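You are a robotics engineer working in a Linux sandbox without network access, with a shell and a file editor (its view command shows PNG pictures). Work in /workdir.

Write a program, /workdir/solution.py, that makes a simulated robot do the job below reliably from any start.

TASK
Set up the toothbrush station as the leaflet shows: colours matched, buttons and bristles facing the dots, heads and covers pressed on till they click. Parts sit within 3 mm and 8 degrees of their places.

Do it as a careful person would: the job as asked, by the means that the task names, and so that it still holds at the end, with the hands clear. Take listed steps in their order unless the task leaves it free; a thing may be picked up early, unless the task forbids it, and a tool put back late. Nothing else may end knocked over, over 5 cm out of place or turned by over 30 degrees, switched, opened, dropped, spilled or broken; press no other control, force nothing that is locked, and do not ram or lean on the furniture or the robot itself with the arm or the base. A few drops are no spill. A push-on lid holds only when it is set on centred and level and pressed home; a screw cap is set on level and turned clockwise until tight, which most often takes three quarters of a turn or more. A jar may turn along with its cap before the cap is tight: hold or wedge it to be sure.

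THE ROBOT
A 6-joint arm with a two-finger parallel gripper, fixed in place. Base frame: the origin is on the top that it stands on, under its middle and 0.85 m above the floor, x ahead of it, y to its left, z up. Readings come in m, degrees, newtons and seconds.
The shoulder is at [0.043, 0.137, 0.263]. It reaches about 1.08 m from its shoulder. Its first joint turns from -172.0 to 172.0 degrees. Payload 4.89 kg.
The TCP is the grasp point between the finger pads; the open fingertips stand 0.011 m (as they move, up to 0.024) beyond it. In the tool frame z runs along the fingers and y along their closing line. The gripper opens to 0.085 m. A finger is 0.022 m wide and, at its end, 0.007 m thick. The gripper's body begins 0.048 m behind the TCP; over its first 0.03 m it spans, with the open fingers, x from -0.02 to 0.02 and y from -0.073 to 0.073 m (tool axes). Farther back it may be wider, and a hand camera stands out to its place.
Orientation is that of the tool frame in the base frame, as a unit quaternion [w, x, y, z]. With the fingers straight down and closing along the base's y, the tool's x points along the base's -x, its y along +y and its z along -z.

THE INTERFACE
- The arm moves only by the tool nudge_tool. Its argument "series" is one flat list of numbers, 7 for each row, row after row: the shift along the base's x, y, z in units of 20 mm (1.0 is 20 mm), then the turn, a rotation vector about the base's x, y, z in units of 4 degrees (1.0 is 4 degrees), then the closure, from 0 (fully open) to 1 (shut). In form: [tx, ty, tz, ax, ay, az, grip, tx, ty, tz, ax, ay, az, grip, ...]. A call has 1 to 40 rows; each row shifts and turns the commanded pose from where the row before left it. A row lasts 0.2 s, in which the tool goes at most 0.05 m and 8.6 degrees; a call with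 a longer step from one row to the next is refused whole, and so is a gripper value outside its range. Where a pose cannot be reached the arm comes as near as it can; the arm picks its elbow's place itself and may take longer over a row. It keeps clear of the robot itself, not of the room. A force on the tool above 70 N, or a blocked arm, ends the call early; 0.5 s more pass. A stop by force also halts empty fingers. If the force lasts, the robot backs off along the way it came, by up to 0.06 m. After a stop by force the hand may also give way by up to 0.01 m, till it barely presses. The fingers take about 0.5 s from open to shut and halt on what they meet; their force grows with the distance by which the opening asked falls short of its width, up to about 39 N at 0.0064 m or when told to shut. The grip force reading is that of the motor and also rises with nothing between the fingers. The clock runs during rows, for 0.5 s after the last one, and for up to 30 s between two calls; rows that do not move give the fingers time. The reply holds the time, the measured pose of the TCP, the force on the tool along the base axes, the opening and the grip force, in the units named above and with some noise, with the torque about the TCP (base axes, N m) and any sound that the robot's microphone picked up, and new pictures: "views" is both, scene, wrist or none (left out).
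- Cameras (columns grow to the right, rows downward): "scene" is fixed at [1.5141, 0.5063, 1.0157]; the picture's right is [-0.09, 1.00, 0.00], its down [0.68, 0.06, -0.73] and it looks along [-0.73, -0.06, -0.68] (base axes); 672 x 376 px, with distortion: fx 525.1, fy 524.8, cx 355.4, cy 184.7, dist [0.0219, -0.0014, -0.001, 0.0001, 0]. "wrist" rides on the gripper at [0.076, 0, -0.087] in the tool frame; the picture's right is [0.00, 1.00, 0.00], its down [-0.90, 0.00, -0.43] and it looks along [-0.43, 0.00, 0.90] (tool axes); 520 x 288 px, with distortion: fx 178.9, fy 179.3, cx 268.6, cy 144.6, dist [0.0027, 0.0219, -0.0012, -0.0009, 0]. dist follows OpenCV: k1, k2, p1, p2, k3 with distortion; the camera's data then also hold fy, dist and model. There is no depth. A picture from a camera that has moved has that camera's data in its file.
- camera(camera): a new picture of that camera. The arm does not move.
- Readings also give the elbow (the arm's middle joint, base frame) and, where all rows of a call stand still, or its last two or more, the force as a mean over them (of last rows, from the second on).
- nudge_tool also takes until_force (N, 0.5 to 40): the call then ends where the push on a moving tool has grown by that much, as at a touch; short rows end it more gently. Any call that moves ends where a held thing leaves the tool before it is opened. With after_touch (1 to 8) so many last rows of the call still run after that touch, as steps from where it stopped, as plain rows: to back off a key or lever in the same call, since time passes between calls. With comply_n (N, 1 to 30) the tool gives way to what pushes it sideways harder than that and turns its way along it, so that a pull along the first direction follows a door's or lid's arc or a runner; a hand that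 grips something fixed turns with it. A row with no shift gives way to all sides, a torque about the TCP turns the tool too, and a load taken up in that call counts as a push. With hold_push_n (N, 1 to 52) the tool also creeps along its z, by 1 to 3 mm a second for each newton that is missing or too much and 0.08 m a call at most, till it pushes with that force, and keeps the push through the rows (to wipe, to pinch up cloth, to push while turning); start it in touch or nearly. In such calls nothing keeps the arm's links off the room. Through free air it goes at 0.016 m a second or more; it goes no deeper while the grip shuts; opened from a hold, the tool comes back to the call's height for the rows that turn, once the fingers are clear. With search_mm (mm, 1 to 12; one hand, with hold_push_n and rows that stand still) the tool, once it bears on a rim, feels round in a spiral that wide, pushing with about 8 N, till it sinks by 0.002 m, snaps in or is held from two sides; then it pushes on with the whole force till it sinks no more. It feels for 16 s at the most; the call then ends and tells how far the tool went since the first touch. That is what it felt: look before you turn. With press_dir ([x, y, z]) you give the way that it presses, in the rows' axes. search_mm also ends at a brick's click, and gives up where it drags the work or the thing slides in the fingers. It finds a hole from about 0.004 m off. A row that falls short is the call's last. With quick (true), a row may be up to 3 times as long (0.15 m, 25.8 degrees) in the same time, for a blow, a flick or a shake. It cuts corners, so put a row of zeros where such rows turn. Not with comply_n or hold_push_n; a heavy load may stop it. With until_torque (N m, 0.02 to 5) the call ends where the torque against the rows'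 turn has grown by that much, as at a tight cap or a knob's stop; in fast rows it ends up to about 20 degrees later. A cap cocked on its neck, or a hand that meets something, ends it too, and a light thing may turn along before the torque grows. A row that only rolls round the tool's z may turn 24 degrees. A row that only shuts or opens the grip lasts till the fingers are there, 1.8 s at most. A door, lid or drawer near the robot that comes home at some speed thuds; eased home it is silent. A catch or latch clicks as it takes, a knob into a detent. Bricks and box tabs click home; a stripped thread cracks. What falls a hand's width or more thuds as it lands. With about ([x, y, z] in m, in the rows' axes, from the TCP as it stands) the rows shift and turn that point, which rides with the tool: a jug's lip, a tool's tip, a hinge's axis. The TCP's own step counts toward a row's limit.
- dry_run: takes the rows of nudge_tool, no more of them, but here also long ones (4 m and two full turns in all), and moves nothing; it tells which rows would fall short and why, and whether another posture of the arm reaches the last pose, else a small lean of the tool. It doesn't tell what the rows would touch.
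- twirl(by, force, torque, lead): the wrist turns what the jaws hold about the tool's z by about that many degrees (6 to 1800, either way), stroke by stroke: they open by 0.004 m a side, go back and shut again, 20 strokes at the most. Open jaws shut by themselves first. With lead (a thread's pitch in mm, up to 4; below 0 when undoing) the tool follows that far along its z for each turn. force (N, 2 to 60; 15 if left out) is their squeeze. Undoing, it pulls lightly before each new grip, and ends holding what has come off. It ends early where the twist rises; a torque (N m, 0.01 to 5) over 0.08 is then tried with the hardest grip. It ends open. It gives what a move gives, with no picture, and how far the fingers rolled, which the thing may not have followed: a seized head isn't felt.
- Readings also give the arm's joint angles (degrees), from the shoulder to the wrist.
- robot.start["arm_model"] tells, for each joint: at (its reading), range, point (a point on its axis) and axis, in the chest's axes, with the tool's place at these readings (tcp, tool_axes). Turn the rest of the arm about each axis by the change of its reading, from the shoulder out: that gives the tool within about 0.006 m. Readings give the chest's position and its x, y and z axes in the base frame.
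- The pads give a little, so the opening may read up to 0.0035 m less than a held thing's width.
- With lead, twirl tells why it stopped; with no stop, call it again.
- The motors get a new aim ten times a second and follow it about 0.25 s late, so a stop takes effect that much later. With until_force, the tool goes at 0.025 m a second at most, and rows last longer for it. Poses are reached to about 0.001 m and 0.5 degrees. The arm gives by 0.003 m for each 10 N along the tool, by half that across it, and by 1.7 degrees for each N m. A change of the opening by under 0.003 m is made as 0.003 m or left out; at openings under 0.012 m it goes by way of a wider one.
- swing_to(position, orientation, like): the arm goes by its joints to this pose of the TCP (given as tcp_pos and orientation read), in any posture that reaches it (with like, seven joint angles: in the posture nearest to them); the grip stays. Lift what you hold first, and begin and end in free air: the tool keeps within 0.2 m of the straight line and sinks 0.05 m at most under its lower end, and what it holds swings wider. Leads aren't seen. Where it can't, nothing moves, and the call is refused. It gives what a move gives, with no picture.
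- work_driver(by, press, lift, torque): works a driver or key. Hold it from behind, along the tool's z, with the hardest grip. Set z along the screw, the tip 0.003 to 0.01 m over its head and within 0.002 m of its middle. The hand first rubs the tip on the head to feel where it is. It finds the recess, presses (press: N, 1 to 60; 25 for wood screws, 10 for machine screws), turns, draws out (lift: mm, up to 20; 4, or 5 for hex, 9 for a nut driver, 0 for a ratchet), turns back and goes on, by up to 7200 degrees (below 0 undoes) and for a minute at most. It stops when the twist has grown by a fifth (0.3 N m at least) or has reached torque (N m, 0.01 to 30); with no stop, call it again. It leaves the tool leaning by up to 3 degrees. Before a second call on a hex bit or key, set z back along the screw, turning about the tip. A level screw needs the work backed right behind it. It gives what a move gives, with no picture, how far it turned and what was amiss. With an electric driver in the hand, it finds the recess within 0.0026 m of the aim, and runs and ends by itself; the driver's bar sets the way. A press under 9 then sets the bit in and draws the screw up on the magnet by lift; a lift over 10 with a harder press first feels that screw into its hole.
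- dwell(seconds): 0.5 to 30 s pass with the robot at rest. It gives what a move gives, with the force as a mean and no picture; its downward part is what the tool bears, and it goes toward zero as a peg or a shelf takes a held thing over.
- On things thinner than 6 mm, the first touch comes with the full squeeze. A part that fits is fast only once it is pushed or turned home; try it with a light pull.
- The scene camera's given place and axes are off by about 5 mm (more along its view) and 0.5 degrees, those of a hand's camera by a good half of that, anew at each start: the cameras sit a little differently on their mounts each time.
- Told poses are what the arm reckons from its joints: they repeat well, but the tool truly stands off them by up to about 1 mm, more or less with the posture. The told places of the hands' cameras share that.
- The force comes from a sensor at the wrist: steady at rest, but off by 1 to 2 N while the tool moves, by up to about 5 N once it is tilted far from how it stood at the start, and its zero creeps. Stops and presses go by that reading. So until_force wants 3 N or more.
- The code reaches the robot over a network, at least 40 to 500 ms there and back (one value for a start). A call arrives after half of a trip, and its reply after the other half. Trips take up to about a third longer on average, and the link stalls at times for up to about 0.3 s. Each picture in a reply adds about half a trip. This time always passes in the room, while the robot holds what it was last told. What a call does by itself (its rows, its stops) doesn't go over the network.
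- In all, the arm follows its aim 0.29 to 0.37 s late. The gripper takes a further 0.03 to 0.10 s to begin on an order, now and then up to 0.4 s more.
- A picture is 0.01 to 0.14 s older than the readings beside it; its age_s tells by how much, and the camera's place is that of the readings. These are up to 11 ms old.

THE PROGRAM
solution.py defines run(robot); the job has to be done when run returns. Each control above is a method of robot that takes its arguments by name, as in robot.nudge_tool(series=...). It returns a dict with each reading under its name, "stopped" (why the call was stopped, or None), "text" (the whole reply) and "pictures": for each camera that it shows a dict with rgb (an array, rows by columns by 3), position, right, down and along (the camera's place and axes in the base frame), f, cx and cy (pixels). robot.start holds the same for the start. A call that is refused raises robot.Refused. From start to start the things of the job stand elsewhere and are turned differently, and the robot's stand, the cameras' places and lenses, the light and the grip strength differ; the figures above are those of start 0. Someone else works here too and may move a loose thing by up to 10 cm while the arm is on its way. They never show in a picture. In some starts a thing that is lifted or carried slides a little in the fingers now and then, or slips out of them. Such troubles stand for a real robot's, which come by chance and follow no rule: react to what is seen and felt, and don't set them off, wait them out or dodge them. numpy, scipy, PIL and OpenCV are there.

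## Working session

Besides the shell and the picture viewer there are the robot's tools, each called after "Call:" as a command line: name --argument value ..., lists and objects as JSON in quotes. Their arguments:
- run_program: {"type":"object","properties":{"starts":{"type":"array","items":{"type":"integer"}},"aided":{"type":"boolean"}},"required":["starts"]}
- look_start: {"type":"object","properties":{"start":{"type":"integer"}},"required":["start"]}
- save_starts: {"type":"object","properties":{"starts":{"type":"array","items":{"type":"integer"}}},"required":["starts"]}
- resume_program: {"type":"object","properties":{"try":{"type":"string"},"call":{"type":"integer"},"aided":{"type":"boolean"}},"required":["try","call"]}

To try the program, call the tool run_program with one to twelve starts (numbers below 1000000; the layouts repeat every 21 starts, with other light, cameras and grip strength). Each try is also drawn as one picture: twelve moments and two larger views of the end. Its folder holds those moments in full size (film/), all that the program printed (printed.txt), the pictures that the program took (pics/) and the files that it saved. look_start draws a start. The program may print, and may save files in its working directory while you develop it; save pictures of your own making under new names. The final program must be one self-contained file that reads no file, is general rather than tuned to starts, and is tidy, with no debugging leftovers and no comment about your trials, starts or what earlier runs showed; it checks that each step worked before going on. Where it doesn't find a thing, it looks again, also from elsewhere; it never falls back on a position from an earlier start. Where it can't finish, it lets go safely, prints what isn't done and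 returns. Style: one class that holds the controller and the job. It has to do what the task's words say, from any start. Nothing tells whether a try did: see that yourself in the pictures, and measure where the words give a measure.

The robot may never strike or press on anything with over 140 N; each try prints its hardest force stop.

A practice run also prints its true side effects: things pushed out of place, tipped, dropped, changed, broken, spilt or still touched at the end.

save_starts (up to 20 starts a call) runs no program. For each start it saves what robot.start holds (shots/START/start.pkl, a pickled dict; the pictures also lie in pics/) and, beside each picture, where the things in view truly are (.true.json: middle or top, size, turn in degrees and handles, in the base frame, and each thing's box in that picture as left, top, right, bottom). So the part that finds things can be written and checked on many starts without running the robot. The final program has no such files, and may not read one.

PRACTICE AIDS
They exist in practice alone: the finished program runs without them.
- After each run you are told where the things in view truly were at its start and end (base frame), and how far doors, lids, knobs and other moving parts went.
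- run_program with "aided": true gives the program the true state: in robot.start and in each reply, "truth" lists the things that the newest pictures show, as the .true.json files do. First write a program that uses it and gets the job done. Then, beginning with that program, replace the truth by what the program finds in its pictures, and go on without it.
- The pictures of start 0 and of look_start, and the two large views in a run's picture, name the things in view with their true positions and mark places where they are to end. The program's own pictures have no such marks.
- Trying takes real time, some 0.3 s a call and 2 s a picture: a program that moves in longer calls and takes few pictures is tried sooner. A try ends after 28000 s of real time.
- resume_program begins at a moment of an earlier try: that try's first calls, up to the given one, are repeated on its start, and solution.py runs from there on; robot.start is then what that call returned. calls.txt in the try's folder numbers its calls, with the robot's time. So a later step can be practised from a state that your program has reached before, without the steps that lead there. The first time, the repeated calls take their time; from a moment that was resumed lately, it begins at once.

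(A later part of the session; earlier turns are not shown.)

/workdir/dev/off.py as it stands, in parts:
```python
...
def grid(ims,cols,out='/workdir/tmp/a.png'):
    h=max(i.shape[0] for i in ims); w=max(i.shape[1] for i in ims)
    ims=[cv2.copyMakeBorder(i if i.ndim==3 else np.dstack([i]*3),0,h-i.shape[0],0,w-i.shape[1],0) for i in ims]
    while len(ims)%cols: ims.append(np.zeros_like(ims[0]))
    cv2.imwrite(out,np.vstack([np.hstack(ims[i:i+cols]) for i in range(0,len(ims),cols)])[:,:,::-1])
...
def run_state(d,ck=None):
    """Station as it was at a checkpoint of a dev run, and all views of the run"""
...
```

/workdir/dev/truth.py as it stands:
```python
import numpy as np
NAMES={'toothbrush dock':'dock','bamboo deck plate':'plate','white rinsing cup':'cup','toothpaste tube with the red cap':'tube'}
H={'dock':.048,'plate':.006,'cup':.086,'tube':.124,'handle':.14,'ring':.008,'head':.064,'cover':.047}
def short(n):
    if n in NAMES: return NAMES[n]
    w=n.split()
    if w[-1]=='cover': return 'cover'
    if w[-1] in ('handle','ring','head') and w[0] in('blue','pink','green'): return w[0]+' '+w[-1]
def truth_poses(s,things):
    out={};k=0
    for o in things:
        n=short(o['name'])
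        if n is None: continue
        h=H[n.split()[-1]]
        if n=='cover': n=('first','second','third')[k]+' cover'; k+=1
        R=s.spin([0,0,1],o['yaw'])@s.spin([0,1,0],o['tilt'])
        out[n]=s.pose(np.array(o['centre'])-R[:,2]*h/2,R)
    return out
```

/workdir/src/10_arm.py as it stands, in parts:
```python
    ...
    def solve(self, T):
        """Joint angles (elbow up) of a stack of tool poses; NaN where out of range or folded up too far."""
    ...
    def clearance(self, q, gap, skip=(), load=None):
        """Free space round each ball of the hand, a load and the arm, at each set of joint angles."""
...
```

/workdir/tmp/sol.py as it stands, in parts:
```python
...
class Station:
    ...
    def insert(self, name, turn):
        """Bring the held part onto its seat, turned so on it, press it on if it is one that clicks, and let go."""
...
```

Call:
run_program --starts '[54,43,62,70,56,60,67,47,45,51,53,57]' --aided true

```text
start 54: the program ran to its end; ended at 1344 s after 564 calls; force stops 0; side effects: none; picture: runs/024_start54/film.png
truly, at the start (base frame, m): toothbrush dock middle [0.685, 0.003, 0.024], turned -109.0 degrees; bamboo deck plate middle [0.939, -0.027, 0.021], turned -1.0 degrees; blue toothbrush handle middle [0.408, 0.081, 0.076], turned 2.0 degrees; blue name ring middle [0.482, -0.036, 0.01], turned 2.0 degrees; pink toothbrush handle middle [0.478, 0.083, 0.076], turned 2.0 degrees; pink name ring middle [0.343, -0.042, 0.01], turned 2.0 degrees; green toothbrush handle middle [0.338, 0.078, 0.076], turned 2.0 degrees; green name ring middle [0.413, -0.039, 0.01], turned 2.0 degrees; white rinsing cup middle [1.087, 0.054, 0.049], turned -1.0 degrees; toothpaste tube with the red cap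 middle [1.089, -0.046, 0.068], turned -1.0 degrees; blue brush head middle [0.34, 0.018, 0.038], turned 2.0 degrees; clear head cover middle [0.868, 0.083, 0.03], turned -1.0 degrees; pink brush head middle [0.41, 0.02, 0.038], turned 2.0 degrees; clear head cover middle [1.102, 0.157, 0.013], turned 94.0 degrees; green brush head middle [0.48, 0.023, 0.038], turned 2.0 degrees; clear head cover middle [0.968, 0.082, 0.03], turned -1.0 degrees
truly, at the end (base frame, m): toothbrush dock middle [0.685, 0.003, 0.024], turned -109.0 degrees; bamboo deck plate middle [0.686, 0.003, 0.037], turned -109.0 degrees; blue toothbrush handle middle [0.673, 0.072, 0.084], turned -107.0 degrees; blue name ring middle [0.673, 0.072, 0.13], turned 20.0 degrees; pink toothbrush handle middle [0.652, 0.014, 0.084], turned -107.0 degrees; pink name ring middle [0.652, 0.014, 0.13], turned 11.0 degrees; green toothbrush handle middle [0.633, -0.045, 0.084], turned -105.0 degrees; green name ring middle [0.633, -0.044, 0.13], turned 17.0 degrees; white rinsing cup middle [0.725, 0.033, 0.057], turned 30.0 degrees; toothpaste tube with the red cap middle [0.696, -0.049, 0.076], turned -105.0 degrees; blue brush head middle [0.673, 0.073, 0.166], turned -108.0 degrees; clear head cover middle [0.633, -0.045, 0.182], turned -15.0 degrees; pink brush head middle [0.652, 0.014, 0.166], turned -106.0 degrees; clear head cover middle [0.673, 0.072, 0.182], turned 130.0 degrees; green brush head middle [0.633, -0.045, 0.166], turned -108.0 degrees; clear head cover middle [0.652, 0.014, 0.182], turned 6.0 degrees
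The toothbrush station is set up.
ppla 1.0/0 | ccup 1.5 | ttub 0.6/4 | bhan 1.0/2 | phan 0.4/2 | ghan 1.0/4 | brin 1.0 | prin 0.4 | grin 0.9 | bhea 0.5/1 | phea 0.4/3 | ghea 1.0/1 | fcov 1.0 | scov 0.4 | tcov 1.0
notes ['twist'] cpu 78

start 43: the program ran to its end; ended at 1247 s after 505 calls; force stops 0; side effects: none; picture: runs/024_start43/film.png
truly, at the start (base frame, m): toothbrush dock middle [0.68, -0.054, 0.024], turned 97.0 degrees; bamboo deck plate middle [0.926, -0.075, 0.021], turned 2.0 degrees; blue toothbrush handle middle [0.421, 0.03, 0.076], turned 0.0 degrees; blue name ring middle [0.492, -0.09, 0.01], turned 0.0 degrees; pink toothbrush handle middle [0.491, 0.03, 0.076], turned 0.0 degrees; pink name ring middle [0.352, -0.091, 0.01], turned 0.0 degrees; green toothbrush handle middle [0.351, 0.029, 0.076], turned 0.0 degrees; green name ring middle [0.422, -0.09, 0.01], turned 0.0 degrees; white rinsing cup middle [1.004, 0.038, 0.049], turned -174.0 degrees; toothpaste tube with the red cap middle [1.087, -0.029, 0.068], turned -127.0 degrees; blue brush head middle [0.352, -0.031, 0.038], turned 0.0 degrees; clear head cover middle [0.848, 0.032, 0.03], turned 2.0 degrees; pink brush head middle [0.422, -0.03, 0.038], turned 0.0 degrees; clear head cover middle [0.898, 0.034, 0.03], turned 2.0 degrees; green brush head middle [0.492, -0.03, 0.038], turned 0.0 degrees; clear head cover middle [0.948, 0.036, 0.03], turned 2.0 degrees
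truly, at the end (base frame, m): toothbrush dock middle [0.68, -0.054, 0.024], turned 97.0 degrees; bamboo deck plate middle [0.68, -0.053, 0.037], turned 97.0 degrees; blue toothbrush handle middle [0.722, -0.11, 0.084], turned 98.0 degrees; blue name ring middle [0.722, -0.11, 0.13], turned 22.0 degrees; pink toothbrush handle middle [0.714, -0.049, 0.084], turned 96.0 degrees; pink name ring middle [0.714, -0.049, 0.13], turned 20.0 degrees; green toothbrush handle middle [0.707, 0.013, 0.084], turned 99.0 degrees; green name ring middle [0.707, 0.013, 0.13], turned 22.0 degrees; white rinsing cup middle [0.658, -0.096, 0.057], turned -179.0 degrees; toothpaste tube with the red cap middle [0.646, -0.012, 0.076], turned 98.0 degrees; blue brush head middle [0.722, -0.11, 0.166], turned 98.0 degrees; clear head cover middle [0.722, -0.11, 0.182], turned -3.0 degrees; pink brush head middle [0.714, -0.049, 0.166], turned 97.0 degrees; clear head cover middle [0.707, 0.013, 0.182], turned 10.0 degrees; green brush head middle [0.707, 0.013, 0.166], turned 99.0 degrees; clear head cover middle [0.714, -0.049, 0.182], turned 5.0 degrees
The toothbrush station is set up.
ppla 1.0/0 | ccup 1.1 | ttub 1.4/1 | bhan 1.3/1 | phan 0.8/-1 | ghan 1.3/2 | brin 1.3 | prin 0.8 | grin 1.3 | bhea 1.3/1 | phea 0.8/0 | ghea 1.3/2 | fcov 1.3 | scov 0.8 | tcov 1.3
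notes [] cpu 71

start 62: the program ran to its end; ended at 1160 s after 531 calls; force stops 0; side effects: none; picture: runs/024_start62/film.png
truly, at the start (base frame, m): toothbrush dock middle [0.64, -0.035, 0.024], turned 76.0 degrees; bamboo deck plate middle [0.941, -0.071, 0.021], turned 2.0 degrees; blue toothbrush handle middle [0.407, 0.027, 0.076], turned 2.0 degrees; blue name ring middle [0.481, -0.091, 0.01], turned 2.0 degrees; pink toothbrush handle middle [0.477, 0.029, 0.076], turned 2.0 degrees; pink name ring middle [0.341, -0.095, 0.01], turned 2.0 degrees; green toothbrush handle middle [0.337, 0.024, 0.076], turned 2.0 degrees; green name ring middle [0.411, -0.093, 0.01], turned 2.0 degrees; white rinsing cup middle [1.085, 0.016, 0.049], turned 2.0 degrees; toothpaste tube with the red cap middle [1.091, -0.083, 0.068], turned 2.0 degrees; blue brush head middle [0.339, -0.036, 0.038], turned 2.0 degrees; clear head cover middle [0.865, 0.036, 0.03], turned 2.0 degrees; pink brush head middle [0.409, -0.033, 0.038], turned 2.0 degrees; clear head cover middle [0.915, 0.037, 0.03], turned 2.0 degrees; green brush head middle [0.479, -0.031, 0.038], turned 2.0 degrees; clear head cover middle [0.965, 0.039, 0.03], turned 2.0 degrees
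truly, at the end (base frame, m): toothbrush dock middle [0.64, -0.035, 0.024], turned 76.0 degrees; bamboo deck plate middle [0.64, -0.036, 0.037], turned 76.0 degrees; blue toothbrush handle middle [0.658, -0.104, 0.084], turned 79.0 degrees; blue name ring middle [0.658, -0.104, 0.13], turned -16.0 degrees; pink toothbrush handle middle [0.673, -0.043, 0.084], turned 78.0 degrees; pink name ring middle [0.673, -0.044, 0.13], turned 0.0 degrees; green toothbrush handle middle [0.688, 0.016, 0.084], turned 77.0 degrees; green name ring middle [0.688, 0.016, 0.13], turned 22.0 degrees; white rinsing cup middle [0.604, -0.068, 0.057], turned -2.0 degrees; toothpaste tube with the red cap middle [0.624, 0.014, 0.076], turned 77.0 degrees; blue brush head middle [0.659, -0.104, 0.166], turned 78.0 degrees; clear head cover middle [0.673, -0.043, 0.182], turned -13.0 degrees; pink brush head middle [0.673, -0.043, 0.166], turned 77.0 degrees; clear head cover middle [0.688, 0.017, 0.182], turned 8.0 degrees; green brush head middle [0.688, 0.016, 0.166], turned 80.0 degrees; clear head cover middle [0.658, -0.104, 0.182], turned -11.0 degrees
The toothbrush station is set up.
ppla 1.0/0 | ccup 0.9 | ttub 1.3/1 | bhan 0.7/3 | phan 0.6/2 | ghan 0.9/1 | brin 0.7 | prin 0.8 | grin 0.9 | bhea 0.7/2 | phea 0.6/1 | ghea 0.9/4 | fcov 0.7 | scov 0.6 | tcov 0.5
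notes ['moved cup', 'search cup', 'twist'] cpu 74

start 70: the program ran to its end; ended at 1280 s after 550 calls; force stops 0; side effects: none; picture: runs/024_start70/film.png
truly, at the start (base frame, m): toothbrush dock middle [0.444, -0.438, 0.024], turned 133.0 degrees; bamboo deck plate middle [0.634, -0.647, 0.021], turned -45.0 degrees; blue toothbrush handle middle [0.319, -0.218, 0.076], turned -42.0 degrees; blue name ring middle [0.289, -0.354, 0.01], turned -42.0 degrees; pink toothbrush handle middle [0.37, -0.265, 0.076], turned -42.0 degrees; pink name ring middle [0.186, -0.26, 0.01], turned -42.0 degrees; green toothbrush handle middle [0.267, -0.171, 0.076], turned -42.0 degrees; green name ring middle [0.238, -0.307, 0.01], turned -42.0 degrees; white rinsing cup middle [0.797, -0.691, 0.049], turned -45.0 degrees; toothpaste tube with the red cap middle [0.728, -0.764, 0.068], turned -45.0 degrees; blue brush head middle [0.226, -0.216, 0.038], turned -42.0 degrees; clear head cover middle [0.659, -0.518, 0.03], turned -45.0 degrees; pink brush head middle [0.278, -0.263, 0.038], turned -42.0 degrees; clear head cover middle [0.751, -0.634, 0.019], turned -127.0 degrees; green brush head middle [0.33, -0.31, 0.038], turned -42.0 degrees; clear head cover middle [0.73, -0.588, 0.03], turned -45.0 degrees
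truly, at the end (base frame, m): toothbrush dock middle [0.444, -0.438, 0.024], turned 133.0 degrees; bamboo deck plate middle [0.445, -0.438, 0.037], turned 133.0 degrees; blue toothbrush handle middle [0.513, -0.459, 0.084], turned 133.0 degrees; blue name ring middle [0.513, -0.459, 0.13], turned -29.0 degrees; pink toothbrush handle middle [0.47, -0.414, 0.084], turned 133.0 degrees; pink name ring middle [0.47, -0.414, 0.13], turned -34.0 degrees; green toothbrush handle middle [0.428, -0.369, 0.084], turned 133.0 degrees; green name ring middle [0.427, -0.369, 0.13], turned -17.0 degrees; white rinsing cup middle [0.453, -0.486, 0.057], turned -38.0 degrees; toothpaste tube with the red cap middle [0.394, -0.424, 0.076], turned 134.0 degrees; blue brush head middle [0.513, -0.459, 0.166], turned 133.0 degrees; clear head cover middle [0.47, -0.414, 0.182], turned -57.0 degrees; pink brush head middle [0.47, -0.414, 0.166], turned 132.0 degrees; clear head cover middle [0.428, -0.369, 0.182], turned -122.0 degrees; green brush head middle [0.428, -0.369, 0.166], turned 132.0 degrees; clear head cover middle [0.513, -0.459, 0.182], turned -48.0 degrees
The toothbrush station is set up.
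ppla 1.0/0 | ccup 1.8 | ttub 0.8/1 | bhan 1.7/0 | phan 0.9/0 | ghan 1.1/0 | brin 1.7 | prin 0.9 | grin 0.1 | bhea 1.7/0 | phea 0.9/-1 | ghea 1.1/-1 | fcov 1.7 | scov 0.9 | tcov 1.1
notes ['moved cover1', 'search plate'] cpu 81

start 56: the program ran to its end; ended at 1225 s after 592 calls; force stops 0; side effects: none; picture: runs/024_start56/film.png
truly, at the start (base frame, m): toothbrush dock middle [0.733, -0.057, 0.024], turned -103.0 degrees; bamboo deck plate middle [0.938, -0.057, 0.021], turned 0.0 degrees; blue toothbrush handle middle [0.408, 0.022, 0.076], turned 6.0 degrees; blue name ring middle [0.491, -0.09, 0.01], turned 6.0 degrees; pink toothbrush handle middle [0.477, 0.029, 0.076], turned 6.0 degrees; pink name ring middle [0.352, -0.106, 0.01], turned 6.0 degrees; green toothbrush handle middle [0.338, 0.014, 0.076], turned 6.0 degrees; green name ring middle [0.421, -0.098, 0.01], turned 6.0 degrees; white rinsing cup middle [1.085, 0.027, 0.049], turned 0.0 degrees; toothpaste tube with the red cap middle [1.088, -0.073, 0.068], turned 0.0 degrees; blue brush head middle [0.345, -0.046, 0.038], turned 6.0 degrees; clear head cover middle [0.995, 0.215, 0.013], turned -43.0 degrees; pink brush head middle [0.415, -0.038, 0.038], turned 6.0 degrees; clear head cover middle [0.915, 0.053, 0.03], turned 0.0 degrees; green brush head middle [0.484, -0.031, 0.038], turned 6.0 degrees; clear head cover middle [0.965, 0.053, 0.03], turned 0.0 degrees
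truly, at the end (base frame, m): toothbrush dock middle [0.733, -0.057, 0.024], turned -103.0 degrees; bamboo deck plate middle [0.734, -0.057, 0.037], turned -103.0 degrees; blue toothbrush handle middle [0.715, 0.011, 0.084], turned -102.0 degrees; blue name ring middle [0.715, 0.011, 0.13], turned 6.0 degrees; pink toothbrush handle middle [0.7, -0.05, 0.084], turned -105.0 degrees; pink name ring middle [0.7, -0.05, 0.13], turned 22.0 degrees; green toothbrush handle middle [0.685, -0.109, 0.084], turned -103.0 degrees; green name ring middle [0.685, -0.109, 0.13], turned 15.0 degrees; white rinsing cup middle [0.769, -0.023, 0.057], turned 25.0 degrees; toothpaste tube with the red cap middle [0.75, -0.108, 0.076], turned -102.0 degrees; blue brush head middle [0.714, 0.011, 0.166], turned -103.0 degrees; clear head cover middle [0.685, -0.109, 0.182], turned -87.0 degrees; pink brush head middle [0.699, -0.049, 0.166], turned -106.0 degrees; clear head cover middle [0.7, -0.05, 0.182], turned -7.0 degrees; green brush head middle [0.685, -0.109, 0.166], turned -105.0 degrees; clear head cover middle [0.715, 0.011, 0.182], turned -10.0 degrees
The toothbrush station is set up.
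ppla 1.0/0 | ccup 1.2 | ttub 1.0/1 | bhan 1.7/1 | phan 1.0/-2 | ghan 0.8/0 | brin 1.7 | prin 1.0 | grin 0.8 | bhea 0.7/0 | phea 0.5/-3 | ghea 0.8/-2 | fcov 1.7 | scov 1.0 | tcov 0.8
notes ['search cup', 'search cup'] cpu 86

start 60: the program ran to its end; ended at 2082 s after 863 calls; force stops 0; side effects: none; picture: runs/024_start60/film.png
truly, at the start (base frame, m): toothbrush dock middle [0.687, -0.041, 0.024], turned -156.0 degrees; bamboo deck plate middle [0.948, -0.068, 0.021], turned 2.0 degrees; blue toothbrush handle middle [0.422, 0.018, 0.076], turned -1.0 degrees; blue name ring middle [0.49, -0.104, 0.01], turned -1.0 degrees; pink toothbrush handle middle [0.492, 0.016, 0.076], turned -1.0 degrees; pink name ring middle [0.35, -0.101, 0.01], turned -1.0 degrees; green toothbrush handle middle [0.352, 0.019, 0.076], turned -1.0 degrees; green name ring middle [0.42, -0.102, 0.01], turned -1.0 degrees; white rinsing cup middle [1.107, 0.011, 0.049], turned -30.0 degrees; toothpaste tube with the red cap middle [1.099, -0.078, 0.068], turned 2.0 degrees; blue brush head middle [0.351, -0.042, 0.038], turned -1.0 degrees; clear head cover middle [0.871, 0.039, 0.03], turned 2.0 degrees; pink brush head middle [0.421, -0.043, 0.038], turned -1.0 degrees; clear head cover middle [0.921, 0.041, 0.03], turned 2.0 degrees; green brush head middle [0.491, -0.044, 0.038], turned -1.0 degrees; clear head cover middle [0.986, 0.048, 0.019], turned -107.0 degrees
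truly, at the end (base frame, m): toothbrush dock middle [0.687, -0.031, 0.024], turned -150.0 degrees; bamboo deck plate middle [0.687, -0.031, 0.037], turned -150.0 degrees; blue toothbrush handle middle [0.724, 0.028, 0.084], turned -73.0 degrees; blue name ring middle [0.724, 0.028, 0.13], turned 100.0 degrees; pink toothbrush handle middle [0.67, -0.002, 0.084], turned -149.0 degrees; pink name ring middle [0.67, -0.002, 0.13], turned 21.0 degrees; green toothbrush handle middle [0.617, -0.032, 0.084], turned -149.0 degrees; green name ring middle [0.616, -0.032, 0.13], turned 26.0 degrees; white rinsing cup middle [0.735, -0.035, 0.057], turned -1.0 degrees; toothpaste tube with the red cap middle [0.661, -0.077, 0.076], turned -149.0 degrees; blue brush head middle [0.731, 0.049, 0.164], turned -70.0 degrees; clear head cover middle [0.734, 0.058, 0.175], turned 104.0 degrees; pink brush head middle [0.67, -0.002, 0.166], turned -151.0 degrees; clear head cover middle [0.67, -0.002, 0.182], turned 4.0 degrees; green brush head middle [0.616, -0.032, 0.166], turned -150.0 degrees; clear head cover middle [0.617, -0.032, 0.182], turned -86.0 degrees
Setback: the hand can't get at the third cover
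Setback: the first cover is not in the hand
Setback: the first cover is not in the hand
Setback: the first cover is not in the hand
Setback: the first cover is not in the hand
Setback: the first cover is not in the hand
Setback: the first cover is not in the hand
Setback: the first cover is not in the hand
Stopped: too many tries at the blue handle
The toothbrush station is set up.
ppla 0.0/0 | ccup 0.4 | ttub 0.8/1 | bhan 2.0/77!! | phan 0.9/1 | ghan 1.0/1 | brin 2.0 | prin 0.9 | grin 0.1 | bhea 20.7/80 t41!! | phea 0.9/-1 | ghea 0.1/0 | fcov 30.8 t41!! | scov 0.9 | tcov 1.0
notes ['search plate', 'ADRIFT', 'moved cover2', "the hand can't get at the third cover", 'search ', 'search blue head', 'twist', 'twist', 'twist', 'twist', 'twist', 'twist', 'twist', 'twist', 'twist', 'ADRIFT', 'moved dock', 'moved plate', 'moved blue handle', 'moved blue ring', 'moved pink handle', 'moved pink ring', 'moved cup', 'moved tube', 'moved blue head', 'moved pink head', 'ADRIFT', 'moved blue handle', 'moved blue ring', 'moved blue head', 'twist', 'the first cover is not in the hand', 'search ', 'moved blue head', 'twist', 'the first cover is not in the hand', 'search ', 'moved blue handle', 'moved blue ring', 'moved blue head', 'moved dock', 'moved blue handle', 'moved blue ring', 'moved pink handle', 'moved pink ring', 'moved cup', 'moved blue head', 'moved pink head', 'twist', 'the first cover is not in the hand', 'search ', 'twist', 'the first cover is not in the hand', 'search ', 'twist', 'the first cover is not in the hand', 'search ', 'twist', 'the first cover is not in the hand', 'search ', 'twist', 'the first cover is not in the hand'] cpu 114

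start 67: the program ran to its end; ended at 1196 s after 540 calls; force stops 0; side effects: none; picture: runs/024_start67/film.png
truly, at the start (base frame, m): toothbrush dock middle [0.488, -0.492, 0.024], turned -39.0 degrees; bamboo deck plate middle [0.659, -0.668, 0.021], turned -45.0 degrees; blue toothbrush handle middle [0.323, -0.219, 0.076], turned -41.0 degrees; blue name ring middle [0.296, -0.355, 0.01], turned -41.0 degrees; pink toothbrush handle middle [0.375, -0.265, 0.076], turned -41.0 degrees; pink name ring middle [0.191, -0.263, 0.01], turned -41.0 degrees; green toothbrush handle middle [0.27, -0.173, 0.076], turned -41.0 degrees; green name ring middle [0.243, -0.309, 0.01], turned -41.0 degrees; white rinsing cup middle [0.822, -0.713, 0.049], turned -45.0 degrees; toothpaste tube with the red cap middle [0.753, -0.786, 0.068], turned -45.0 degrees; blue brush head middle [0.23, -0.218, 0.038], turned -41.0 degrees; clear head cover middle [0.684, -0.539, 0.03], turned -45.0 degrees; pink brush head middle [0.283, -0.264, 0.038], turned -41.0 degrees; clear head cover middle [0.707, -0.576, 0.019], turned 103.0 degrees; green brush head middle [0.335, -0.311, 0.038], turned -41.0 degrees; clear head cover middle [0.755, -0.61, 0.03], turned -45.0 degrees
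truly, at the end (base frame, m): toothbrush dock middle [0.489, -0.492, 0.024], turned -39.0 degrees; bamboo deck plate middle [0.489, -0.491, 0.037], turned -39.0 degrees; blue toothbrush handle middle [0.419, -0.48, 0.084], turned -38.0 degrees; blue name ring middle [0.419, -0.48, 0.13], turned -19.0 degrees; pink toothbrush handle middle [0.467, -0.519, 0.084], turned -38.0 degrees; pink name ring middle [0.467, -0.519, 0.13], turned -22.0 degrees; green toothbrush handle middle [0.516, -0.558, 0.084], turned -38.0 degrees; green name ring middle [0.515, -0.558, 0.13], turned -22.0 degrees; white rinsing cup middle [0.475, -0.446, 0.057], turned -53.0 degrees; toothpaste tube with the red cap middle [0.541, -0.499, 0.076], turned -38.0 degrees; blue brush head middle [0.419, -0.481, 0.166], turned -39.0 degrees; clear head cover middle [0.467, -0.519, 0.182], turned -48.0 degrees; pink brush head middle [0.467, -0.519, 0.166], turned -38.0 degrees; clear head cover middle [0.516, -0.558, 0.182], turned -178.0 degrees; green brush head middle [0.515, -0.558, 0.166], turned -40.0 degrees; clear head cover middle [0.419, -0.48, 0.182], turned -33.0 degrees
The toothbrush station is set up.
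ppla 1.0/0 | ccup 0.6 | ttub 0.3/1 | bhan 0.2/1 | phan 0.3/1 | ghan 0.6/1 | brin 0.2 | prin 0.3 | grin 0.5 | bhea 1.2/0 | phea 0.3/1 | ghea 0.5/-1 | fcov 0.2 | scov 0.3 | tcov 0.6
notes ['moved cover1', 'moved cup', 'search cup'] cpu 81

start 47: the program ran to its end; ended at 1363 s after 562 calls; force stops 0; side effects: ts handle green on the floor; picture: runs/024_start47/film.png
truly, at the start (base frame, m): toothbrush dock middle [0.457, -0.538, 0.024], turned -55.0 degrees; bamboo deck plate middle [0.623, -0.703, 0.021], turned -45.0 degrees; blue toothbrush handle middle [0.317, -0.285, 0.076], turned -42.0 degrees; blue name ring middle [0.29, -0.421, 0.01], turned -42.0 degrees; pink toothbrush handle middle [0.37, -0.331, 0.076], turned -42.0 degrees; pink name ring middle [0.185, -0.328, 0.01], turned -42.0 degrees; green toothbrush handle middle [0.265, -0.238, 0.076], turned -42.0 degrees; green name ring middle [0.238, -0.375, 0.01], turned -42.0 degrees; white rinsing cup middle [0.786, -0.748, 0.049], turned -45.0 degrees; toothpaste tube with the red cap middle [0.718, -0.821, 0.068], turned -45.0 degrees; blue brush head middle [0.225, -0.283, 0.038], turned -42.0 degrees; clear head cover middle [0.649, -0.574, 0.03], turned -45.0 degrees; pink brush head middle [0.277, -0.33, 0.038], turned -42.0 degrees; clear head cover middle [0.744, -0.694, 0.019], turned -122.0 degrees; green brush head middle [0.33, -0.376, 0.038], turned -42.0 degrees; clear head cover middle [0.708, -0.624, 0.019], turned 126.0 degrees
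truly, at the end (base frame, m): toothbrush dock middle [0.457, -0.538, 0.024], turned -55.0 degrees; bamboo deck plate middle [0.458, -0.538, 0.037], turned -55.0 degrees; blue toothbrush handle middle [0.394, -0.507, 0.084], turned -56.0 degrees; blue name ring middle [0.29, -0.421, 0.01], turned -42.0 degrees; pink toothbrush handle middle [0.43, -0.558, 0.084], turned -54.0 degrees; pink name ring middle [0.186, -0.328, 0.01], turned -42.0 degrees; green toothbrush handle middle [0.307, -0.995, -0.838], turned 70.0 degrees; green name ring middle [0.238, -0.374, 0.01], turned -42.0 degrees; white rinsing cup middle [0.457, -0.49, 0.057], turned -7.0 degrees; toothpaste tube with the red cap middle [0.505, -0.56, 0.076], turned -56.0 degrees; blue brush head middle [0.225, -0.283, 0.038], turned -42.0 degrees; clear head cover middle [0.649, -0.574, 0.03], turned -45.0 degrees; pink brush head middle [0.277, -0.33, 0.038], turned -42.0 degrees; clear head cover middle [0.599, -0.518, 0.024], turned -103.0 degrees; green brush head middle [0.33, -0.376, 0.038], turned -42.0 degrees; clear head cover middle [0.643, -0.63, 0.03], turned -136.0 degrees
Setback: the green handle does not go into its place
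Setback: the green handle slipped out
Setback: the green handle can't be found
Setback: the green handle can't be found
Setback: the green handle can't be found
Setback: the green handle can't be found
Setback: the green handle can't be found
Setback: the green handle can't be found
Stopped: too many tries at the green handle
Not done: green handle, blue ring, pink ring, green ring, blue head, pink head, green head, first cover, second cover, third cover
ppla 1.0/0 | ccup 0.7 | ttub 1.0/-1 | bhan 0.8/-1 | phan 1.3/1 | ghan 1012.0/125 t91!! | brin 180.1!! | prin 355.1!! | grin 347.3!! | bhea 308.0/13!! | phea 302.2/13!! | ghea 297.5/13!! | fcov 259.7!! | scov 235.7!! | tcov 226.5!!
notes ['moved cover1', 'the green handle does not go into its place', 'search ', 'the green handle slipped out', 'search ', "the green handle can't be found", 'search green handle', "the green handle can't be found", 'search green handle', "the green handle can't be found", 'search green handle', "the green handle can't be found", 'search green handle', "the green handle can't be found", 'search green handle', "the green handle can't be found"] cpu 282

start 45: the program ran to its end; ended at 2001 s after 917 calls; force stops 0; side effects: none; picture: runs/024_start45/film.png
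truly, at the start (base frame, m): toothbrush dock middle [0.464, 0.427, 0.024], turned 34.0 degrees; bamboo deck plate middle [0.682, 0.579, 0.021], turned 48.0 degrees; blue toothbrush handle middle [0.26, 0.279, 0.076], turned 45.0 degrees; blue name ring middle [0.394, 0.243, 0.01], turned 45.0 degrees; pink toothbrush handle middle [0.31, 0.328, 0.076], turned 45.0 degrees; pink name ring middle [0.295, 0.144, 0.01], turned 45.0 degrees; green toothbrush handle middle [0.21, 0.23, 0.076], turned 45.0 degrees; green name ring middle [0.345, 0.194, 0.01], turned 45.0 degrees; white rinsing cup middle [0.718, 0.744, 0.049], turned 48.0 degrees; toothpaste tube with the red cap middle [0.585, 0.628, 0.068], turned 83.0 degrees; blue brush head middle [0.253, 0.187, 0.038], turned 45.0 degrees; clear head cover middle [0.547, 0.587, 0.019], turned -56.0 degrees; pink brush head middle [0.302, 0.236, 0.038], turned 45.0 degrees; clear head cover middle [0.62, 0.675, 0.019], turned 96.0 degrees; green brush head middle [0.352, 0.286, 0.038], turned 45.0 degrees; clear head cover middle [0.621, 0.757, 0.013], turned 40.0 degrees
truly, at the end (base frame, m): toothbrush dock middle [0.464, 0.427, 0.024], turned 34.0 degrees; bamboo deck plate middle [0.464, 0.427, 0.037], turned 34.0 degrees; blue toothbrush handle middle [0.431, 0.364, 0.084], turned 36.0 degrees; blue name ring middle [0.431, 0.364, 0.13], turned 74.0 degrees; pink toothbrush handle middle [0.483, 0.398, 0.084], turned 36.0 degrees; pink name ring middle [0.483, 0.397, 0.13], turned 61.0 degrees; green toothbrush handle middle [0.535, 0.433, 0.084], turned 35.0 degrees; green name ring middle [0.535, 0.433, 0.13], turned 78.0 degrees; white rinsing cup middle [0.415, 0.428, 0.057], turned 22.0 degrees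; toothpaste tube with the red cap middle [0.485, 0.475, 0.076], turned 34.0 degrees; blue brush head middle [0.431, 0.363, 0.166], turned 34.0 degrees; clear head cover middle [0.431, 0.364, 0.182], turned -24.0 degrees; pink brush head middle [0.483, 0.397, 0.166], turned 34.0 degrees; clear head cover middle [0.535, 0.434, 0.182], turned -4.0 degrees; green brush head middle [0.535, 0.433, 0.166], turned 35.0 degrees; clear head cover middle [0.483, 0.398, 0.182], turned -106.0 degrees
Setback: the third cover is no longer where it was
Setback: the third cover does not go into its place
The toothbrush station is set up.
ppla 0.0/0 | ccup 0.7 | ttub 0.9/0 | bhan 0.9/2 | phan 0.5/2 | ghan 0.3/1 | brin 0.9 | prin 1.4 | grin 0.3 | bhea 1.2/0 | phea 1.4/0 | ghea 0.3/1 | fcov 0.9 | scov 0.5 | tcov 1.0
notes ['the third cover is no longer where it was', 'search ', 'the third cover does not go into its place', 'search ', 'search third cover'] cpu 115

start 51: the program ran to its end; ended at 1120 s after 497 calls; force stops 0; side effects: none; picture: runs/024_start51/film.png
truly, at the start (base frame, m): toothbrush dock middle [0.679, -0.046, 0.024], turned -11.0 degrees; bamboo deck plate middle [0.957, -0.07, 0.021], turned 0.0 degrees; blue toothbrush handle middle [0.421, 0.028, 0.076], turned -2.0 degrees; blue name ring middle [0.488, -0.094, 0.01], turned -2.0 degrees; pink toothbrush handle middle [0.491, 0.026, 0.076], turned -2.0 degrees; pink name ring middle [0.348, -0.09, 0.01], turned -2.0 degrees; green toothbrush handle middle [0.351, 0.03, 0.076], turned -2.0 degrees; green name ring middle [0.418, -0.092, 0.01], turned -2.0 degrees; white rinsing cup middle [1.108, 0.039, 0.049], turned -84.0 degrees; toothpaste tube with the red cap middle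 [1.107, -0.028, 0.068], turned -169.0 degrees; blue brush head middle [0.349, -0.03, 0.038], turned -2.0 degrees; clear head cover middle [0.884, 0.04, 0.03], turned 0.0 degrees; pink brush head middle [0.419, -0.032, 0.038], turned -2.0 degrees; clear head cover middle [0.934, 0.04, 0.03], turned 0.0 degrees; green brush head middle [0.489, -0.034, 0.038], turned -2.0 degrees; clear head cover middle [0.984, 0.04, 0.03], turned 0.0 degrees
truly, at the end (base frame, m): toothbrush dock middle [0.679, -0.046, 0.024], turned -11.0 degrees; bamboo deck plate middle [0.678, -0.047, 0.037], turned -11.0 degrees; blue toothbrush handle middle [0.611, -0.068, 0.084], turned -9.0 degrees; blue name ring middle [0.61, -0.068, 0.13], turned 17.0 degrees; pink toothbrush handle middle [0.671, -0.081, 0.084], turned -12.0 degrees; pink name ring middle [0.671, -0.08, 0.13], turned 14.0 degrees; green toothbrush handle middle [0.733, -0.093, 0.084], turned -11.0 degrees; green name ring middle [0.733, -0.093, 0.13], turned 14.0 degrees; white rinsing cup middle [0.645, -0.012, 0.057], turned -37.0 degrees; toothpaste tube with the red cap middle [0.727, -0.029, 0.076], turned -11.0 degrees; blue brush head middle [0.611, -0.068, 0.166], turned -11.0 degrees; clear head cover middle [0.733, -0.093, 0.182], turned -8.0 degrees; pink brush head middle [0.671, -0.081, 0.166], turned -12.0 degrees; clear head cover middle [0.671, -0.08, 0.182], turned -12.0 degrees; green brush head middle [0.733, -0.093, 0.166], turned -12.0 degrees; clear head cover middle [0.611, -0.068, 0.182], turned -3.0 degrees
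The toothbrush station is set up.
ppla 1.4/0 | ccup 0.6 | ttub 2.0/0 | bhan 0.6/2 | phan 1.8/-1 | ghan 1.3/0 | brin 1.6 | prin 1.4 | grin 1.3 | bhea 0.6/0 | phea 1.8/-1 | ghea 1.3/-1 | fcov 0.6 | scov 1.4 | tcov 1.3
notes [] cpu 70

start 53: the program ran to its end; ended at 1345 s after 621 calls; force stops 0; side effects: none; picture: runs/024_start53/film.png
truly, at the start (base frame, m): toothbrush dock middle [0.681, -0.022, 0.024], turned 20.0 degrees; bamboo deck plate middle [0.958, -0.069, 0.021], turned 4.0 degrees; blue toothbrush handle middle [0.407, 0.016, 0.076], turned -3.0 degrees; blue name ring middle [0.47, -0.108, 0.01], turned -3.0 degrees; pink toothbrush handle middle [0.477, 0.012, 0.076], turned -3.0 degrees; pink name ring middle [0.33, -0.1, 0.01], turned -3.0 degrees; green toothbrush handle middle [0.337, 0.02, 0.076], turned -3.0 degrees; green name ring middle [0.4, -0.104, 0.01], turned -3.0 degrees; white rinsing cup middle [1.113, 0.049, 0.049], turned -5.0 degrees; toothpaste tube with the red cap middle [1.108, -0.076, 0.068], turned 4.0 degrees; blue brush head middle [0.334, -0.04, 0.038], turned -3.0 degrees; clear head cover middle [1.02, 0.029, 0.019], turned -169.0 degrees; pink brush head middle [0.404, -0.044, 0.038], turned -3.0 degrees; clear head cover middle [0.888, 0.036, 0.018], turned 16.0 degrees; green brush head middle [0.473, -0.048, 0.038], turned -3.0 degrees; clear head cover middle [0.944, 0.041, 0.018], turned -88.0 degrees
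truly, at the end (base frame, m): toothbrush dock middle [0.681, -0.022, 0.024], turned 20.0 degrees; bamboo deck plate middle [0.682, -0.021, 0.037], turned 20.0 degrees; blue toothbrush handle middle [0.635, -0.077, 0.084], turned 23.0 degrees; blue name ring middle [0.634, -0.076, 0.13], turned 10.0 degrees; pink toothbrush handle middle [0.693, -0.055, 0.084], turned 21.0 degrees; pink name ring middle [0.693, -0.055, 0.13], turned -7.0 degrees; green toothbrush handle middle [0.752, -0.033, 0.084], turned 21.0 degrees; green name ring middle [0.752, -0.033, 0.13], turned 17.0 degrees; white rinsing cup middle [0.635, -0.009, 0.057], turned 31.0 degrees; toothpaste tube with the red cap middle [0.715, 0.019, 0.076], turned 20.0 degrees; blue brush head middle [0.635, -0.077, 0.166], turned 22.0 degrees; clear head cover middle [0.635, -0.077, 0.182], turned -94.0 degrees; pink brush head middle [0.693, -0.055, 0.166], turned 21.0 degrees; clear head cover middle [0.752, -0.033, 0.182], turned 38.0 degrees; green brush head middle [0.752, -0.033, 0.166], turned 19.0 degrees; clear head cover middle [0.693, -0.055, 0.182], turned 13.0 degrees
The toothbrush station is set up.
ppla 1.4/0 | ccup 1.3 | ttub 1.1/0 | bhan 1.5/3 | phan 0.6/1 | ghan 1.0/1 | brin 0.7 | prin 0.6 | grin 1.0 | bhea 1.5/2 | phea 0.6/1 | ghea 1.0/-1 | fcov 1.5 | scov 0.6 | tcov 1.0
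notes [] cpu 95

start 57: the program ran to its end; ended at 1198 s after 536 calls; force stops 0; side effects: none; picture: runs/024_start57/film.png
truly, at the start (base frame, m): toothbrush dock middle [0.685, -0.081, 0.024], turned -175.0 degrees; bamboo deck plate middle [0.928, -0.075, 0.021], turned -1.0 degrees; blue toothbrush handle middle [0.42, 0.017, 0.076], turned 4.0 degrees; blue name ring middle [0.499, -0.097, 0.01], turned 4.0 degrees; pink toothbrush handle middle [0.49, 0.022, 0.076], turned 4.0 degrees; pink name ring middle [0.359, -0.108, 0.01], turned 4.0 degrees; green toothbrush handle middle [0.35, 0.012, 0.076], turned 4.0 degrees; green name ring middle [0.429, -0.103, 0.01], turned 4.0 degrees; white rinsing cup middle [1.076, 0.006, 0.049], turned -1.0 degrees; toothpaste tube with the red cap middle [1.094, -0.064, 0.068], turned 129.0 degrees; blue brush head middle [0.355, -0.049, 0.038], turned 4.0 degrees; clear head cover middle [0.856, 0.036, 0.03], turned -1.0 degrees; pink brush head middle [0.425, -0.043, 0.038], turned 4.0 degrees; clear head cover middle [0.907, 0.02, 0.019], turned -87.0 degrees; green brush head middle [0.494, -0.038, 0.038], turned 4.0 degrees; clear head cover middle [0.956, 0.034, 0.03], turned -1.0 degrees
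truly, at the end (base frame, m): toothbrush dock middle [0.685, -0.081, 0.024], turned -175.0 degrees; bamboo deck plate middle [0.685, -0.08, 0.037], turned -175.0 degrees; blue toothbrush handle middle [0.744, -0.04, 0.084], turned -172.0 degrees; blue name ring middle [0.744, -0.04, 0.13], turned 0.0 degrees; pink toothbrush handle middle [0.682, -0.046, 0.084], turned -173.0 degrees; pink name ring middle [0.682, -0.045, 0.13], turned 18.0 degrees; green toothbrush handle middle [0.621, -0.051, 0.084], turned -173.0 degrees; green name ring middle [0.621, -0.051, 0.13], turned 2.0 degrees; white rinsing cup middle [0.728, -0.104, 0.057], turned 19.0 degrees; toothpaste tube with the red cap middle [0.643, -0.112, 0.076], turned -174.0 degrees; blue brush head middle [0.744, -0.039, 0.166], turned -174.0 degrees; clear head cover middle [0.62, -0.052, 0.182], turned -12.0 degrees; pink brush head middle [0.682, -0.046, 0.166], turned -174.0 degrees; clear head cover middle [0.744, -0.04, 0.182], turned -111.0 degrees; green brush head middle [0.62, -0.051, 0.166], turned -175.0 degrees; clear head cover middle [0.682, -0.046, 0.182], turned 0.0 degrees
The toothbrush station is set up.
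ppla 1.0/0 | ccup 1.2 | ttub 0.5/1 | bhan 1.3/3 | phan 0.6/2 | ghan 1.3/2 | brin 1.3 | prin 1.6 | grin 1.3 | bhea 2.2/1 | phea 0.6/1 | ghea 1.1/0 | fcov 1.3 | scov 0.6 | tcov 0.2
notes ['moved cover1'] cpu 78
```

```bash
cd /workdir
grep -n "true_up first" runs/024_start60/dev.log | head -1; awk '/true_up first/{f=1} f' runs/024_start60/dev.log | cut -c1-130 | head -42; echo; awk '/install blue head/{f=1} /install pink head/{f=0} f' runs/024_start60/dev.log | cut -c1-130;  awk '/install first cover/{f=1} /install second cover/{f=0} f' runs/024_start60/dev.log | cut -c1-130
```

```text
[387 866s] == ck install blue head
[391 876s] examine blue handle 2 share 0.76 n219 err[ 1.1 -2.2 -0.5] y-4 t0/0
[397 897s] locate blue head 3 share 0.68 n323 margin 0.18 err[ 0.7  0.1 -0. ] y1 t0/0
[397 897s] take blue head 9.5 0.015 (0.014, 0, False)
[401 905s] examine blue head 4 share 0.74 n454 err[0.7 0.3 0.2] y1 t1/0
[408 918s] load blue head kept err[0.2 0.3 0.8] y1 t1/0 | fit err[ 0.2 -0.2  0.8] y-0 t1/0 share 0.69 n110
[408 918s]   gap 0.0132 41.9
[410 926s] load blue head kept err[ 0.3 -0.4  0.6] y1 t0/0 | fit err[-0.  -0.6  0.5] y0 t1/0 share 0.70 n116
[413 932s] touch blue head 19.9
[416 935s] touch blue head 14.7
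[417 938s] push 42 ['heard: snap'] z158.8 [-2.01, 1.17, 26.0] 
[418 941s] push 2 ['heard: snap'] z158.9 [-0.13, 0.73, 7.01] 
[484 1082s] == ck install first cover
[490 1095s] examine blue handle 2 share 0.69 n219 err[-0.4 -1.2 -0.5] y-4 t0/0
[494 1106s] locate first cover 2 share 0.81 n142 margin 0.13 err[ 0.1  0.  -0.5] t1/0
[494 1106s] take first cover 9.5 0.032 (0.014, 0, False)
[497 1113s] examine first cover 3 share 0.75 n212 err[ 0.  -0.1 -0.6] t3/0
[504 1125s] load first cover kept err[-0.3 -0.3 -0.2] t1/0 | fit err[ 0.1 -0.3 -0.2] t1/0 share 0.67 n70
[504 1125s]   gap 0.0252 41.7
[506 1130s] load first cover kept err[ 0.   0.2 -0. ] t0/1 | fit err[ 0.8  0.1 -0. ] t0/1 share 0.66 n70
[508 1135s] touch first cover 1.3
[509 1138s] push 26 ['heard: snap'] z204.7 [-1.32, 0.43, 22.12] 
[510 1141s] push 2 ['heard: snap'] z204.6 [0.27, -0.1, 4.52] 
```

```bash
cd /workdir && awk '/install green handle/{f=1} f' runs/024_start47/dev.log | cut -c1-140 | head -40
```

```text
[246 568s] == ck install green handle
[250 577s] locate green handle 2 share 0.97 n251 margin 0.16 err[-0.7 -0.6 -0.1] y0 t0/0
[250 577s] take green handle 9.5 0.102 (0.014, 0, False)
[253 587s] examine green handle 3 share 0.97 n352 err[-0.7 -0.7 -0.1] y0 t0/0
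[260 599s] load green handle kept err[ 0.1 -0.4 13.3] y0 t0/1 | fit err[-0.2  0.1 13.1] y1 t3/1 share 0.66 n77
[260 599s]   gap 0.0221 40.8
[262 606s] load green handle kept err[-0.2 -1.  12.7] y1 t0/2 | fit err[-0.4 -0.3 12.5] y1 t2/2 share 0.50 n76
[262 606s] examine plate 1 share 0.69 n121 err[-0.  -0.4  0.2] y-0 t0/0
[265 612s] touch green handle 12.5
[268 616s] touch green handle 12.5
[271 620s] touch green handle 12.7
[274 623s] touch green handle 12.6
[277 627s] touch green handle 12.3
[280 630s] touch green handle 12.5
[283 634s] touch green handle 12.6
[286 638s] touch green handle 12.6
[289 641s] touch green handle 12.5
[292 645s] touch green handle 12.9
[295 648s] touch green handle 12.6
[298 652s] touch green handle 13.0
[301 656s] touch green handle 12.8
[304 659s] touch green handle 12.8
[312 674s] locate plate 2 share 0.82 n210 margin 0.23 err[-1.1 -0.2  0.2] y-0 t0/0
[314 681s] load green handle kept err[-0.3 -1.6 13.3] y1 t0/1 | fit err[-0.7 -0.7 13. ] y1 t3/1 share 0.56 n75
[314 681s] examine plate 1 share 0.66 n117 err[-0.6 -0.4  0.2] y-0 t0/0
[316 685s] touch green handle 12.7
[319 689s] touch green handle 12.5
[322 692s] touch green handle 12.7
[325 696s] touch green handle 12.8
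[328 699s] touch green handle 12.7
[331 703s] touch green handle 12.8
[334 706s] touch green handle 12.6
[337 710s] touch green handle 13.0
[340 714s] touch green handle 12.9
[343 717s] touch green handle 12.9
[346 721s] touch green handle 12.8
[349 724s] touch green handle 13.0
[352 728s] touch green handle 13.1
[355 732s] touch green handle 13.1
[363 747s] locate plate 2 share 0.86 n210 margin 0.31 err[-0.7  0.2  0.2] y-0 t0/0
```

```bash
cd /workdir && awk '/install green handle/{f=1} f' runs/024_start47/dev.log | grep -v touch | cut -c1-140 | sed -n 12,30p; echo; awk '/locate plate/&&/ck/{f=1} f' runs/024_start60/dev.log | cut -c1-130 | head -40
```

```text
[363 747s] locate plate 2 share 0.86 n210 margin 0.31 err[-0.7  0.2  0.2] y-0 t0/0
[365 753s] load green handle kept err[ 1.8 -2.4 16. ] y3 t0/3 | fit err[ 1.6 -0.4 15.6] y3 t3/3 share 0.26 n74
[365 753s] examine plate 1 share 0.66 n115 err[-0.5 -0.2  0.2] y0 t0/0
[367 756s] SETBACK the green handle does not go into its place []
[369 760s] load green handle kept err[ 2.3 -1.3 16.3] y4 t0/3 | fit err[ 0.8  0.2 15.9] y3 t4/3 share 0.30 n73
[376 772s] search set()
[389 800s] locate green handle 2 share 0.87 n256 margin 0.10 err[-0.7  0.2  0.1] y0 t0/0
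[389 800s] take green handle 9.5 0.102 (0.014, 0, False)
[392 808s] examine green handle 3 share 0.89 n359 err[-0.6  0.2  0.1] y0 t0/0
[398 819s] SETBACK the green handle slipped out []
[401 824s] search set()
[410 841s] examine green handle 4 share 0.00 n155 err[280.3 322.3 914.2] y-88 t2/91
[410 841s] gone? green handle True share 0.00 n161
[410 841s] detect green handle None
[410 841s] detect green handle None
[418 867s] detect green handle None
[418 867s] detect green handle None
[426 898s] detect green handle None
[426 898s] detect green handle None

[568 1271s] == ck locate plate
[572 1282s] locate plate 2 share 0.74 n242 margin 0.20 err[-0.3  0.3  0.2] y-1 t0/0
[572 1282s] == ck true_up blue handle
[577 1297s] locate blue handle 2 share 0.95 n188 margin 0.00 err[0.7 0.8 7.1] y137 t0/0
[577 1297s] twist first cover -140.9
[594 1349s] locate blue handle 2 share 0.67 n156 margin 0.00 err[1.2 0.9 5.2] y-152 t0/0
[594 1349s] twist first cover -74.8
[608 1390s] locate blue handle 2 share 0.76 n189 margin 0.01 err[-1.  -0.6  7.3] y-12 t0/0
[608 1390s] twist first cover -140.4
[624 1442s] locate blue handle 2 share 0.94 n142 margin 0.00 err[0.8 0.7 5. ] y-127 t0/0
[624 1442s] twist first cover 113.4
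[641 1489s] locate blue handle 2 share 0.75 n174 margin 0.04 err[-1.2  0.   6.8] y8 t1/0
[641 1489s] twist first cover -122.7
[657 1534s] locate blue handle 2 share 0.66 n218 margin 0.08 err[-0.9 -0.7  7.1] y98 t1/0
[657 1534s] twist first cover -96.2
[673 1579s] locate blue handle 2 share 0.70 n211 margin 0.00 err[-0.3 -0.2  6.2] y-112 t0/0
[673 1579s] twist first cover -151.1
[689 1632s] locate blue handle 2 share 0.79 n233 margin 0.08 err[-0.1  0.2  5.6] y0 t0/0
[689 1632s] twist first cover -115.0
[706 1682s] locate blue handle 2 share 0.84 n135 margin 0.01 err[2.1 2.2 4. ] y-121 t0/0
[706 1682s] twist first cover 114.2
[721 1736s] ADRIFT [ 3.3  1.1 14.7]
[723 1738s] !!! MOVED dock [687. -41.  24.] -> [690. -34.  24.] -152.0 0
[723 1738s] !!! MOVED plate [688. -41.  37.] -> [690. -33.  37.] -152.0 0
[723 1738s] !!! MOVED blue handle [729.  15.  84.] -> [734.  23.  84.] -121.0 6
[723 1738s] !!! MOVED blue ring [730.  15. 130.] -> [739.  21. 130.] 51.0 6
[723 1738s] !!! MOVED pink handle [674. -10.  84.] -> [674.  -3.  84.] -151.0 0
[723 1738s] !!! MOVED pink ring [674. -10. 130.] -> [674.  -3. 130.] 19.0 0
[723 1738s] !!! MOVED cup [734. -50.  57.] -> [738. -39.  57.] -3.0 0
[723 1738s] !!! MOVED tube [657. -84.  76.] -> [662. -79.  76.] -151.0 0
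[723 1738s] !!! MOVED blue head [729.  16. 166.] -> [743.  21. 166.] -126.0 8
[723 1738s] !!! MOVED pink head [674. -10. 166.] -> [674.  -3. 166.] -153.0 0
[724 1742s] ADRIFT [ -4.2  -1.4 -14.3]
[726 1743s] !!! MOVED blue handle [734.  23.  84.] -> [729.  25.  84.] -119.0 0
[726 1743s] !!! MOVED blue ring [739.  21. 130.] -> [729.  24. 130.] 62.0 0
[726 1743s] !!! MOVED blue head [743.  21. 166.] -> [747.  34. 163.] -115.0 41
[726 1743s] locate blue handle 2 share 0.71 n151 margin 0.00 err[-4.5 -3.6  5.9] y4 t1/0
[726 1743s] twist first cover -41.5
[732 1761s] SETBACK the first cover is not in the hand ['heard: snap', 'heard: pop']
[735 1766s] search set()
```

```bash
cd /workdir && sed -n '717,726p' runs/024_start60/calls.log | cut -c1-170; cat > tmp/t69.py <<'E'
import sys; sys.path.insert(0,'/workdir/dev')
from off import *
s,V=run_state('/workdir/runs/024_start60',572)
vs=[v for v in V if v.n in (575,577,704,706,723,726)]
print([v.n for v in vs])
for v in vs:
    q=s.solve(v.tool[None]); c=s.clearance(q,v.gap)[0]; print(v.n,v.tool[:3,3].round(3),v.tool[:3,2].round(2),q.round(0),c.min().round(4),c.argmin(),len(c))
print({k:s.poses[k][:3,3].round(3) for k in s.poses if 'blue' in k or 'cover' in k})
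grid([v.rgb for v in vs],3)
E
python tmp/t69.py; grep -c . runs/024_start60/dev.log; grep ADRIFT runs/024*/dev.log
```

```text
717 1718.3 4  [0.7196, 0.0726, 0.2658] F [0.7, -0.4, -1.4]  g 0.0396 0.0  
718 1727.1 40  [0.7367, -0.0591, 0.4785] F [0.5, -0.1, -0.8]  g 0.0396 0.1  
719 1730.0 11  [0.7246, -0.0819, 0.5233] F [0.7, -0.5, -1.3] [0.66, -0.53, -1.12] g 0.0396 0.0  
720 1731.5 2  [0.7246, -0.0819, 0.5233] F [0.9, -0.6, -0.9] [0.73, -0.52, -1.2] g 0.0852 0.0  
721 1736.4 20  [0.748, 0.0187, 0.1917] F [1.8, 0.0, 31.4] [2.28, 0.67, 32.22] g 0.078 0.1  
722 1738.4 6  [0.7458, 0.0179, 0.183] F [2.5, 1.8, 43.3] [2.01, 1.59, 43.13] g 0.0752 0.0  
723 cam
724 1741.6 11  [0.775, 0.0455, 0.1439] F [-2.1, -1.3, 0.0] [-0.88, -0.74, 4.65] g 0.0852 0.1  ['heard: pop']
725 1743.3 5  [0.7792, 0.047, 0.1579] F [-2.1, -1.1, 0.0] [-2.17, -1.18, -0.15] g 0.0852 0.1  
726 cam
[575, 577, 704, 706, 723, 726]
575 [0.678 0.063 0.196] [ 0.37 -0.34 -0.87] [[  1.  24. 113. 159. 110.  41.]] 0.021 25 89
577 [0.735 0.026 0.173] [-0.06 -0.25 -0.97] [[ -4.  35.  86. 118. 105. 100.]] 0.0192 48 89
704 [0.722 0.007 0.179] [ 0.17  0.18 -0.97] [[-16.  27. 100. 134.  77. -61.]] 0.0154 18 89
706 [ 0.734 -0.083  0.179] [-0.02  0.7  -0.71] [[ -31.   41.   77.   90.   54. -132.]] 0.0286 8 89
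723 [0.746 0.018 0.183] [-0.25  0.   -0.97] [[ -9.  40.  72.  98.  92. 169.]] 0.0198 0 89
726 [0.779 0.047 0.158] [-0.6  -0.37 -0.7 ] [[  0.  70.  23.  52. 112. 157.]] 0.0313 56 89
{'blue handle': array([0.731, 0.014, 0.014]), 'blue ring': array([0.731, 0.014, 0.126]), 'blue head': array([0.732, 0.013, 0.134]), 'first cover': array([0.731, 0.013, 0.158]), 'second cover': array([ 0.674, -0.009,  0.159]), 'third cover': array([ 0.617, -0.033,  0.159])}
299
runs/024_start60/dev.log:[57 155s] ADRIFT [-2.   2.3 -0.8]
runs/024_start60/dev.log:[721 1736s] ADRIFT [ 3.3  1.1 14.7]
runs/024_start60/dev.log:[724 1742s] ADRIFT [ -4.2  -1.4 -14.3]
```

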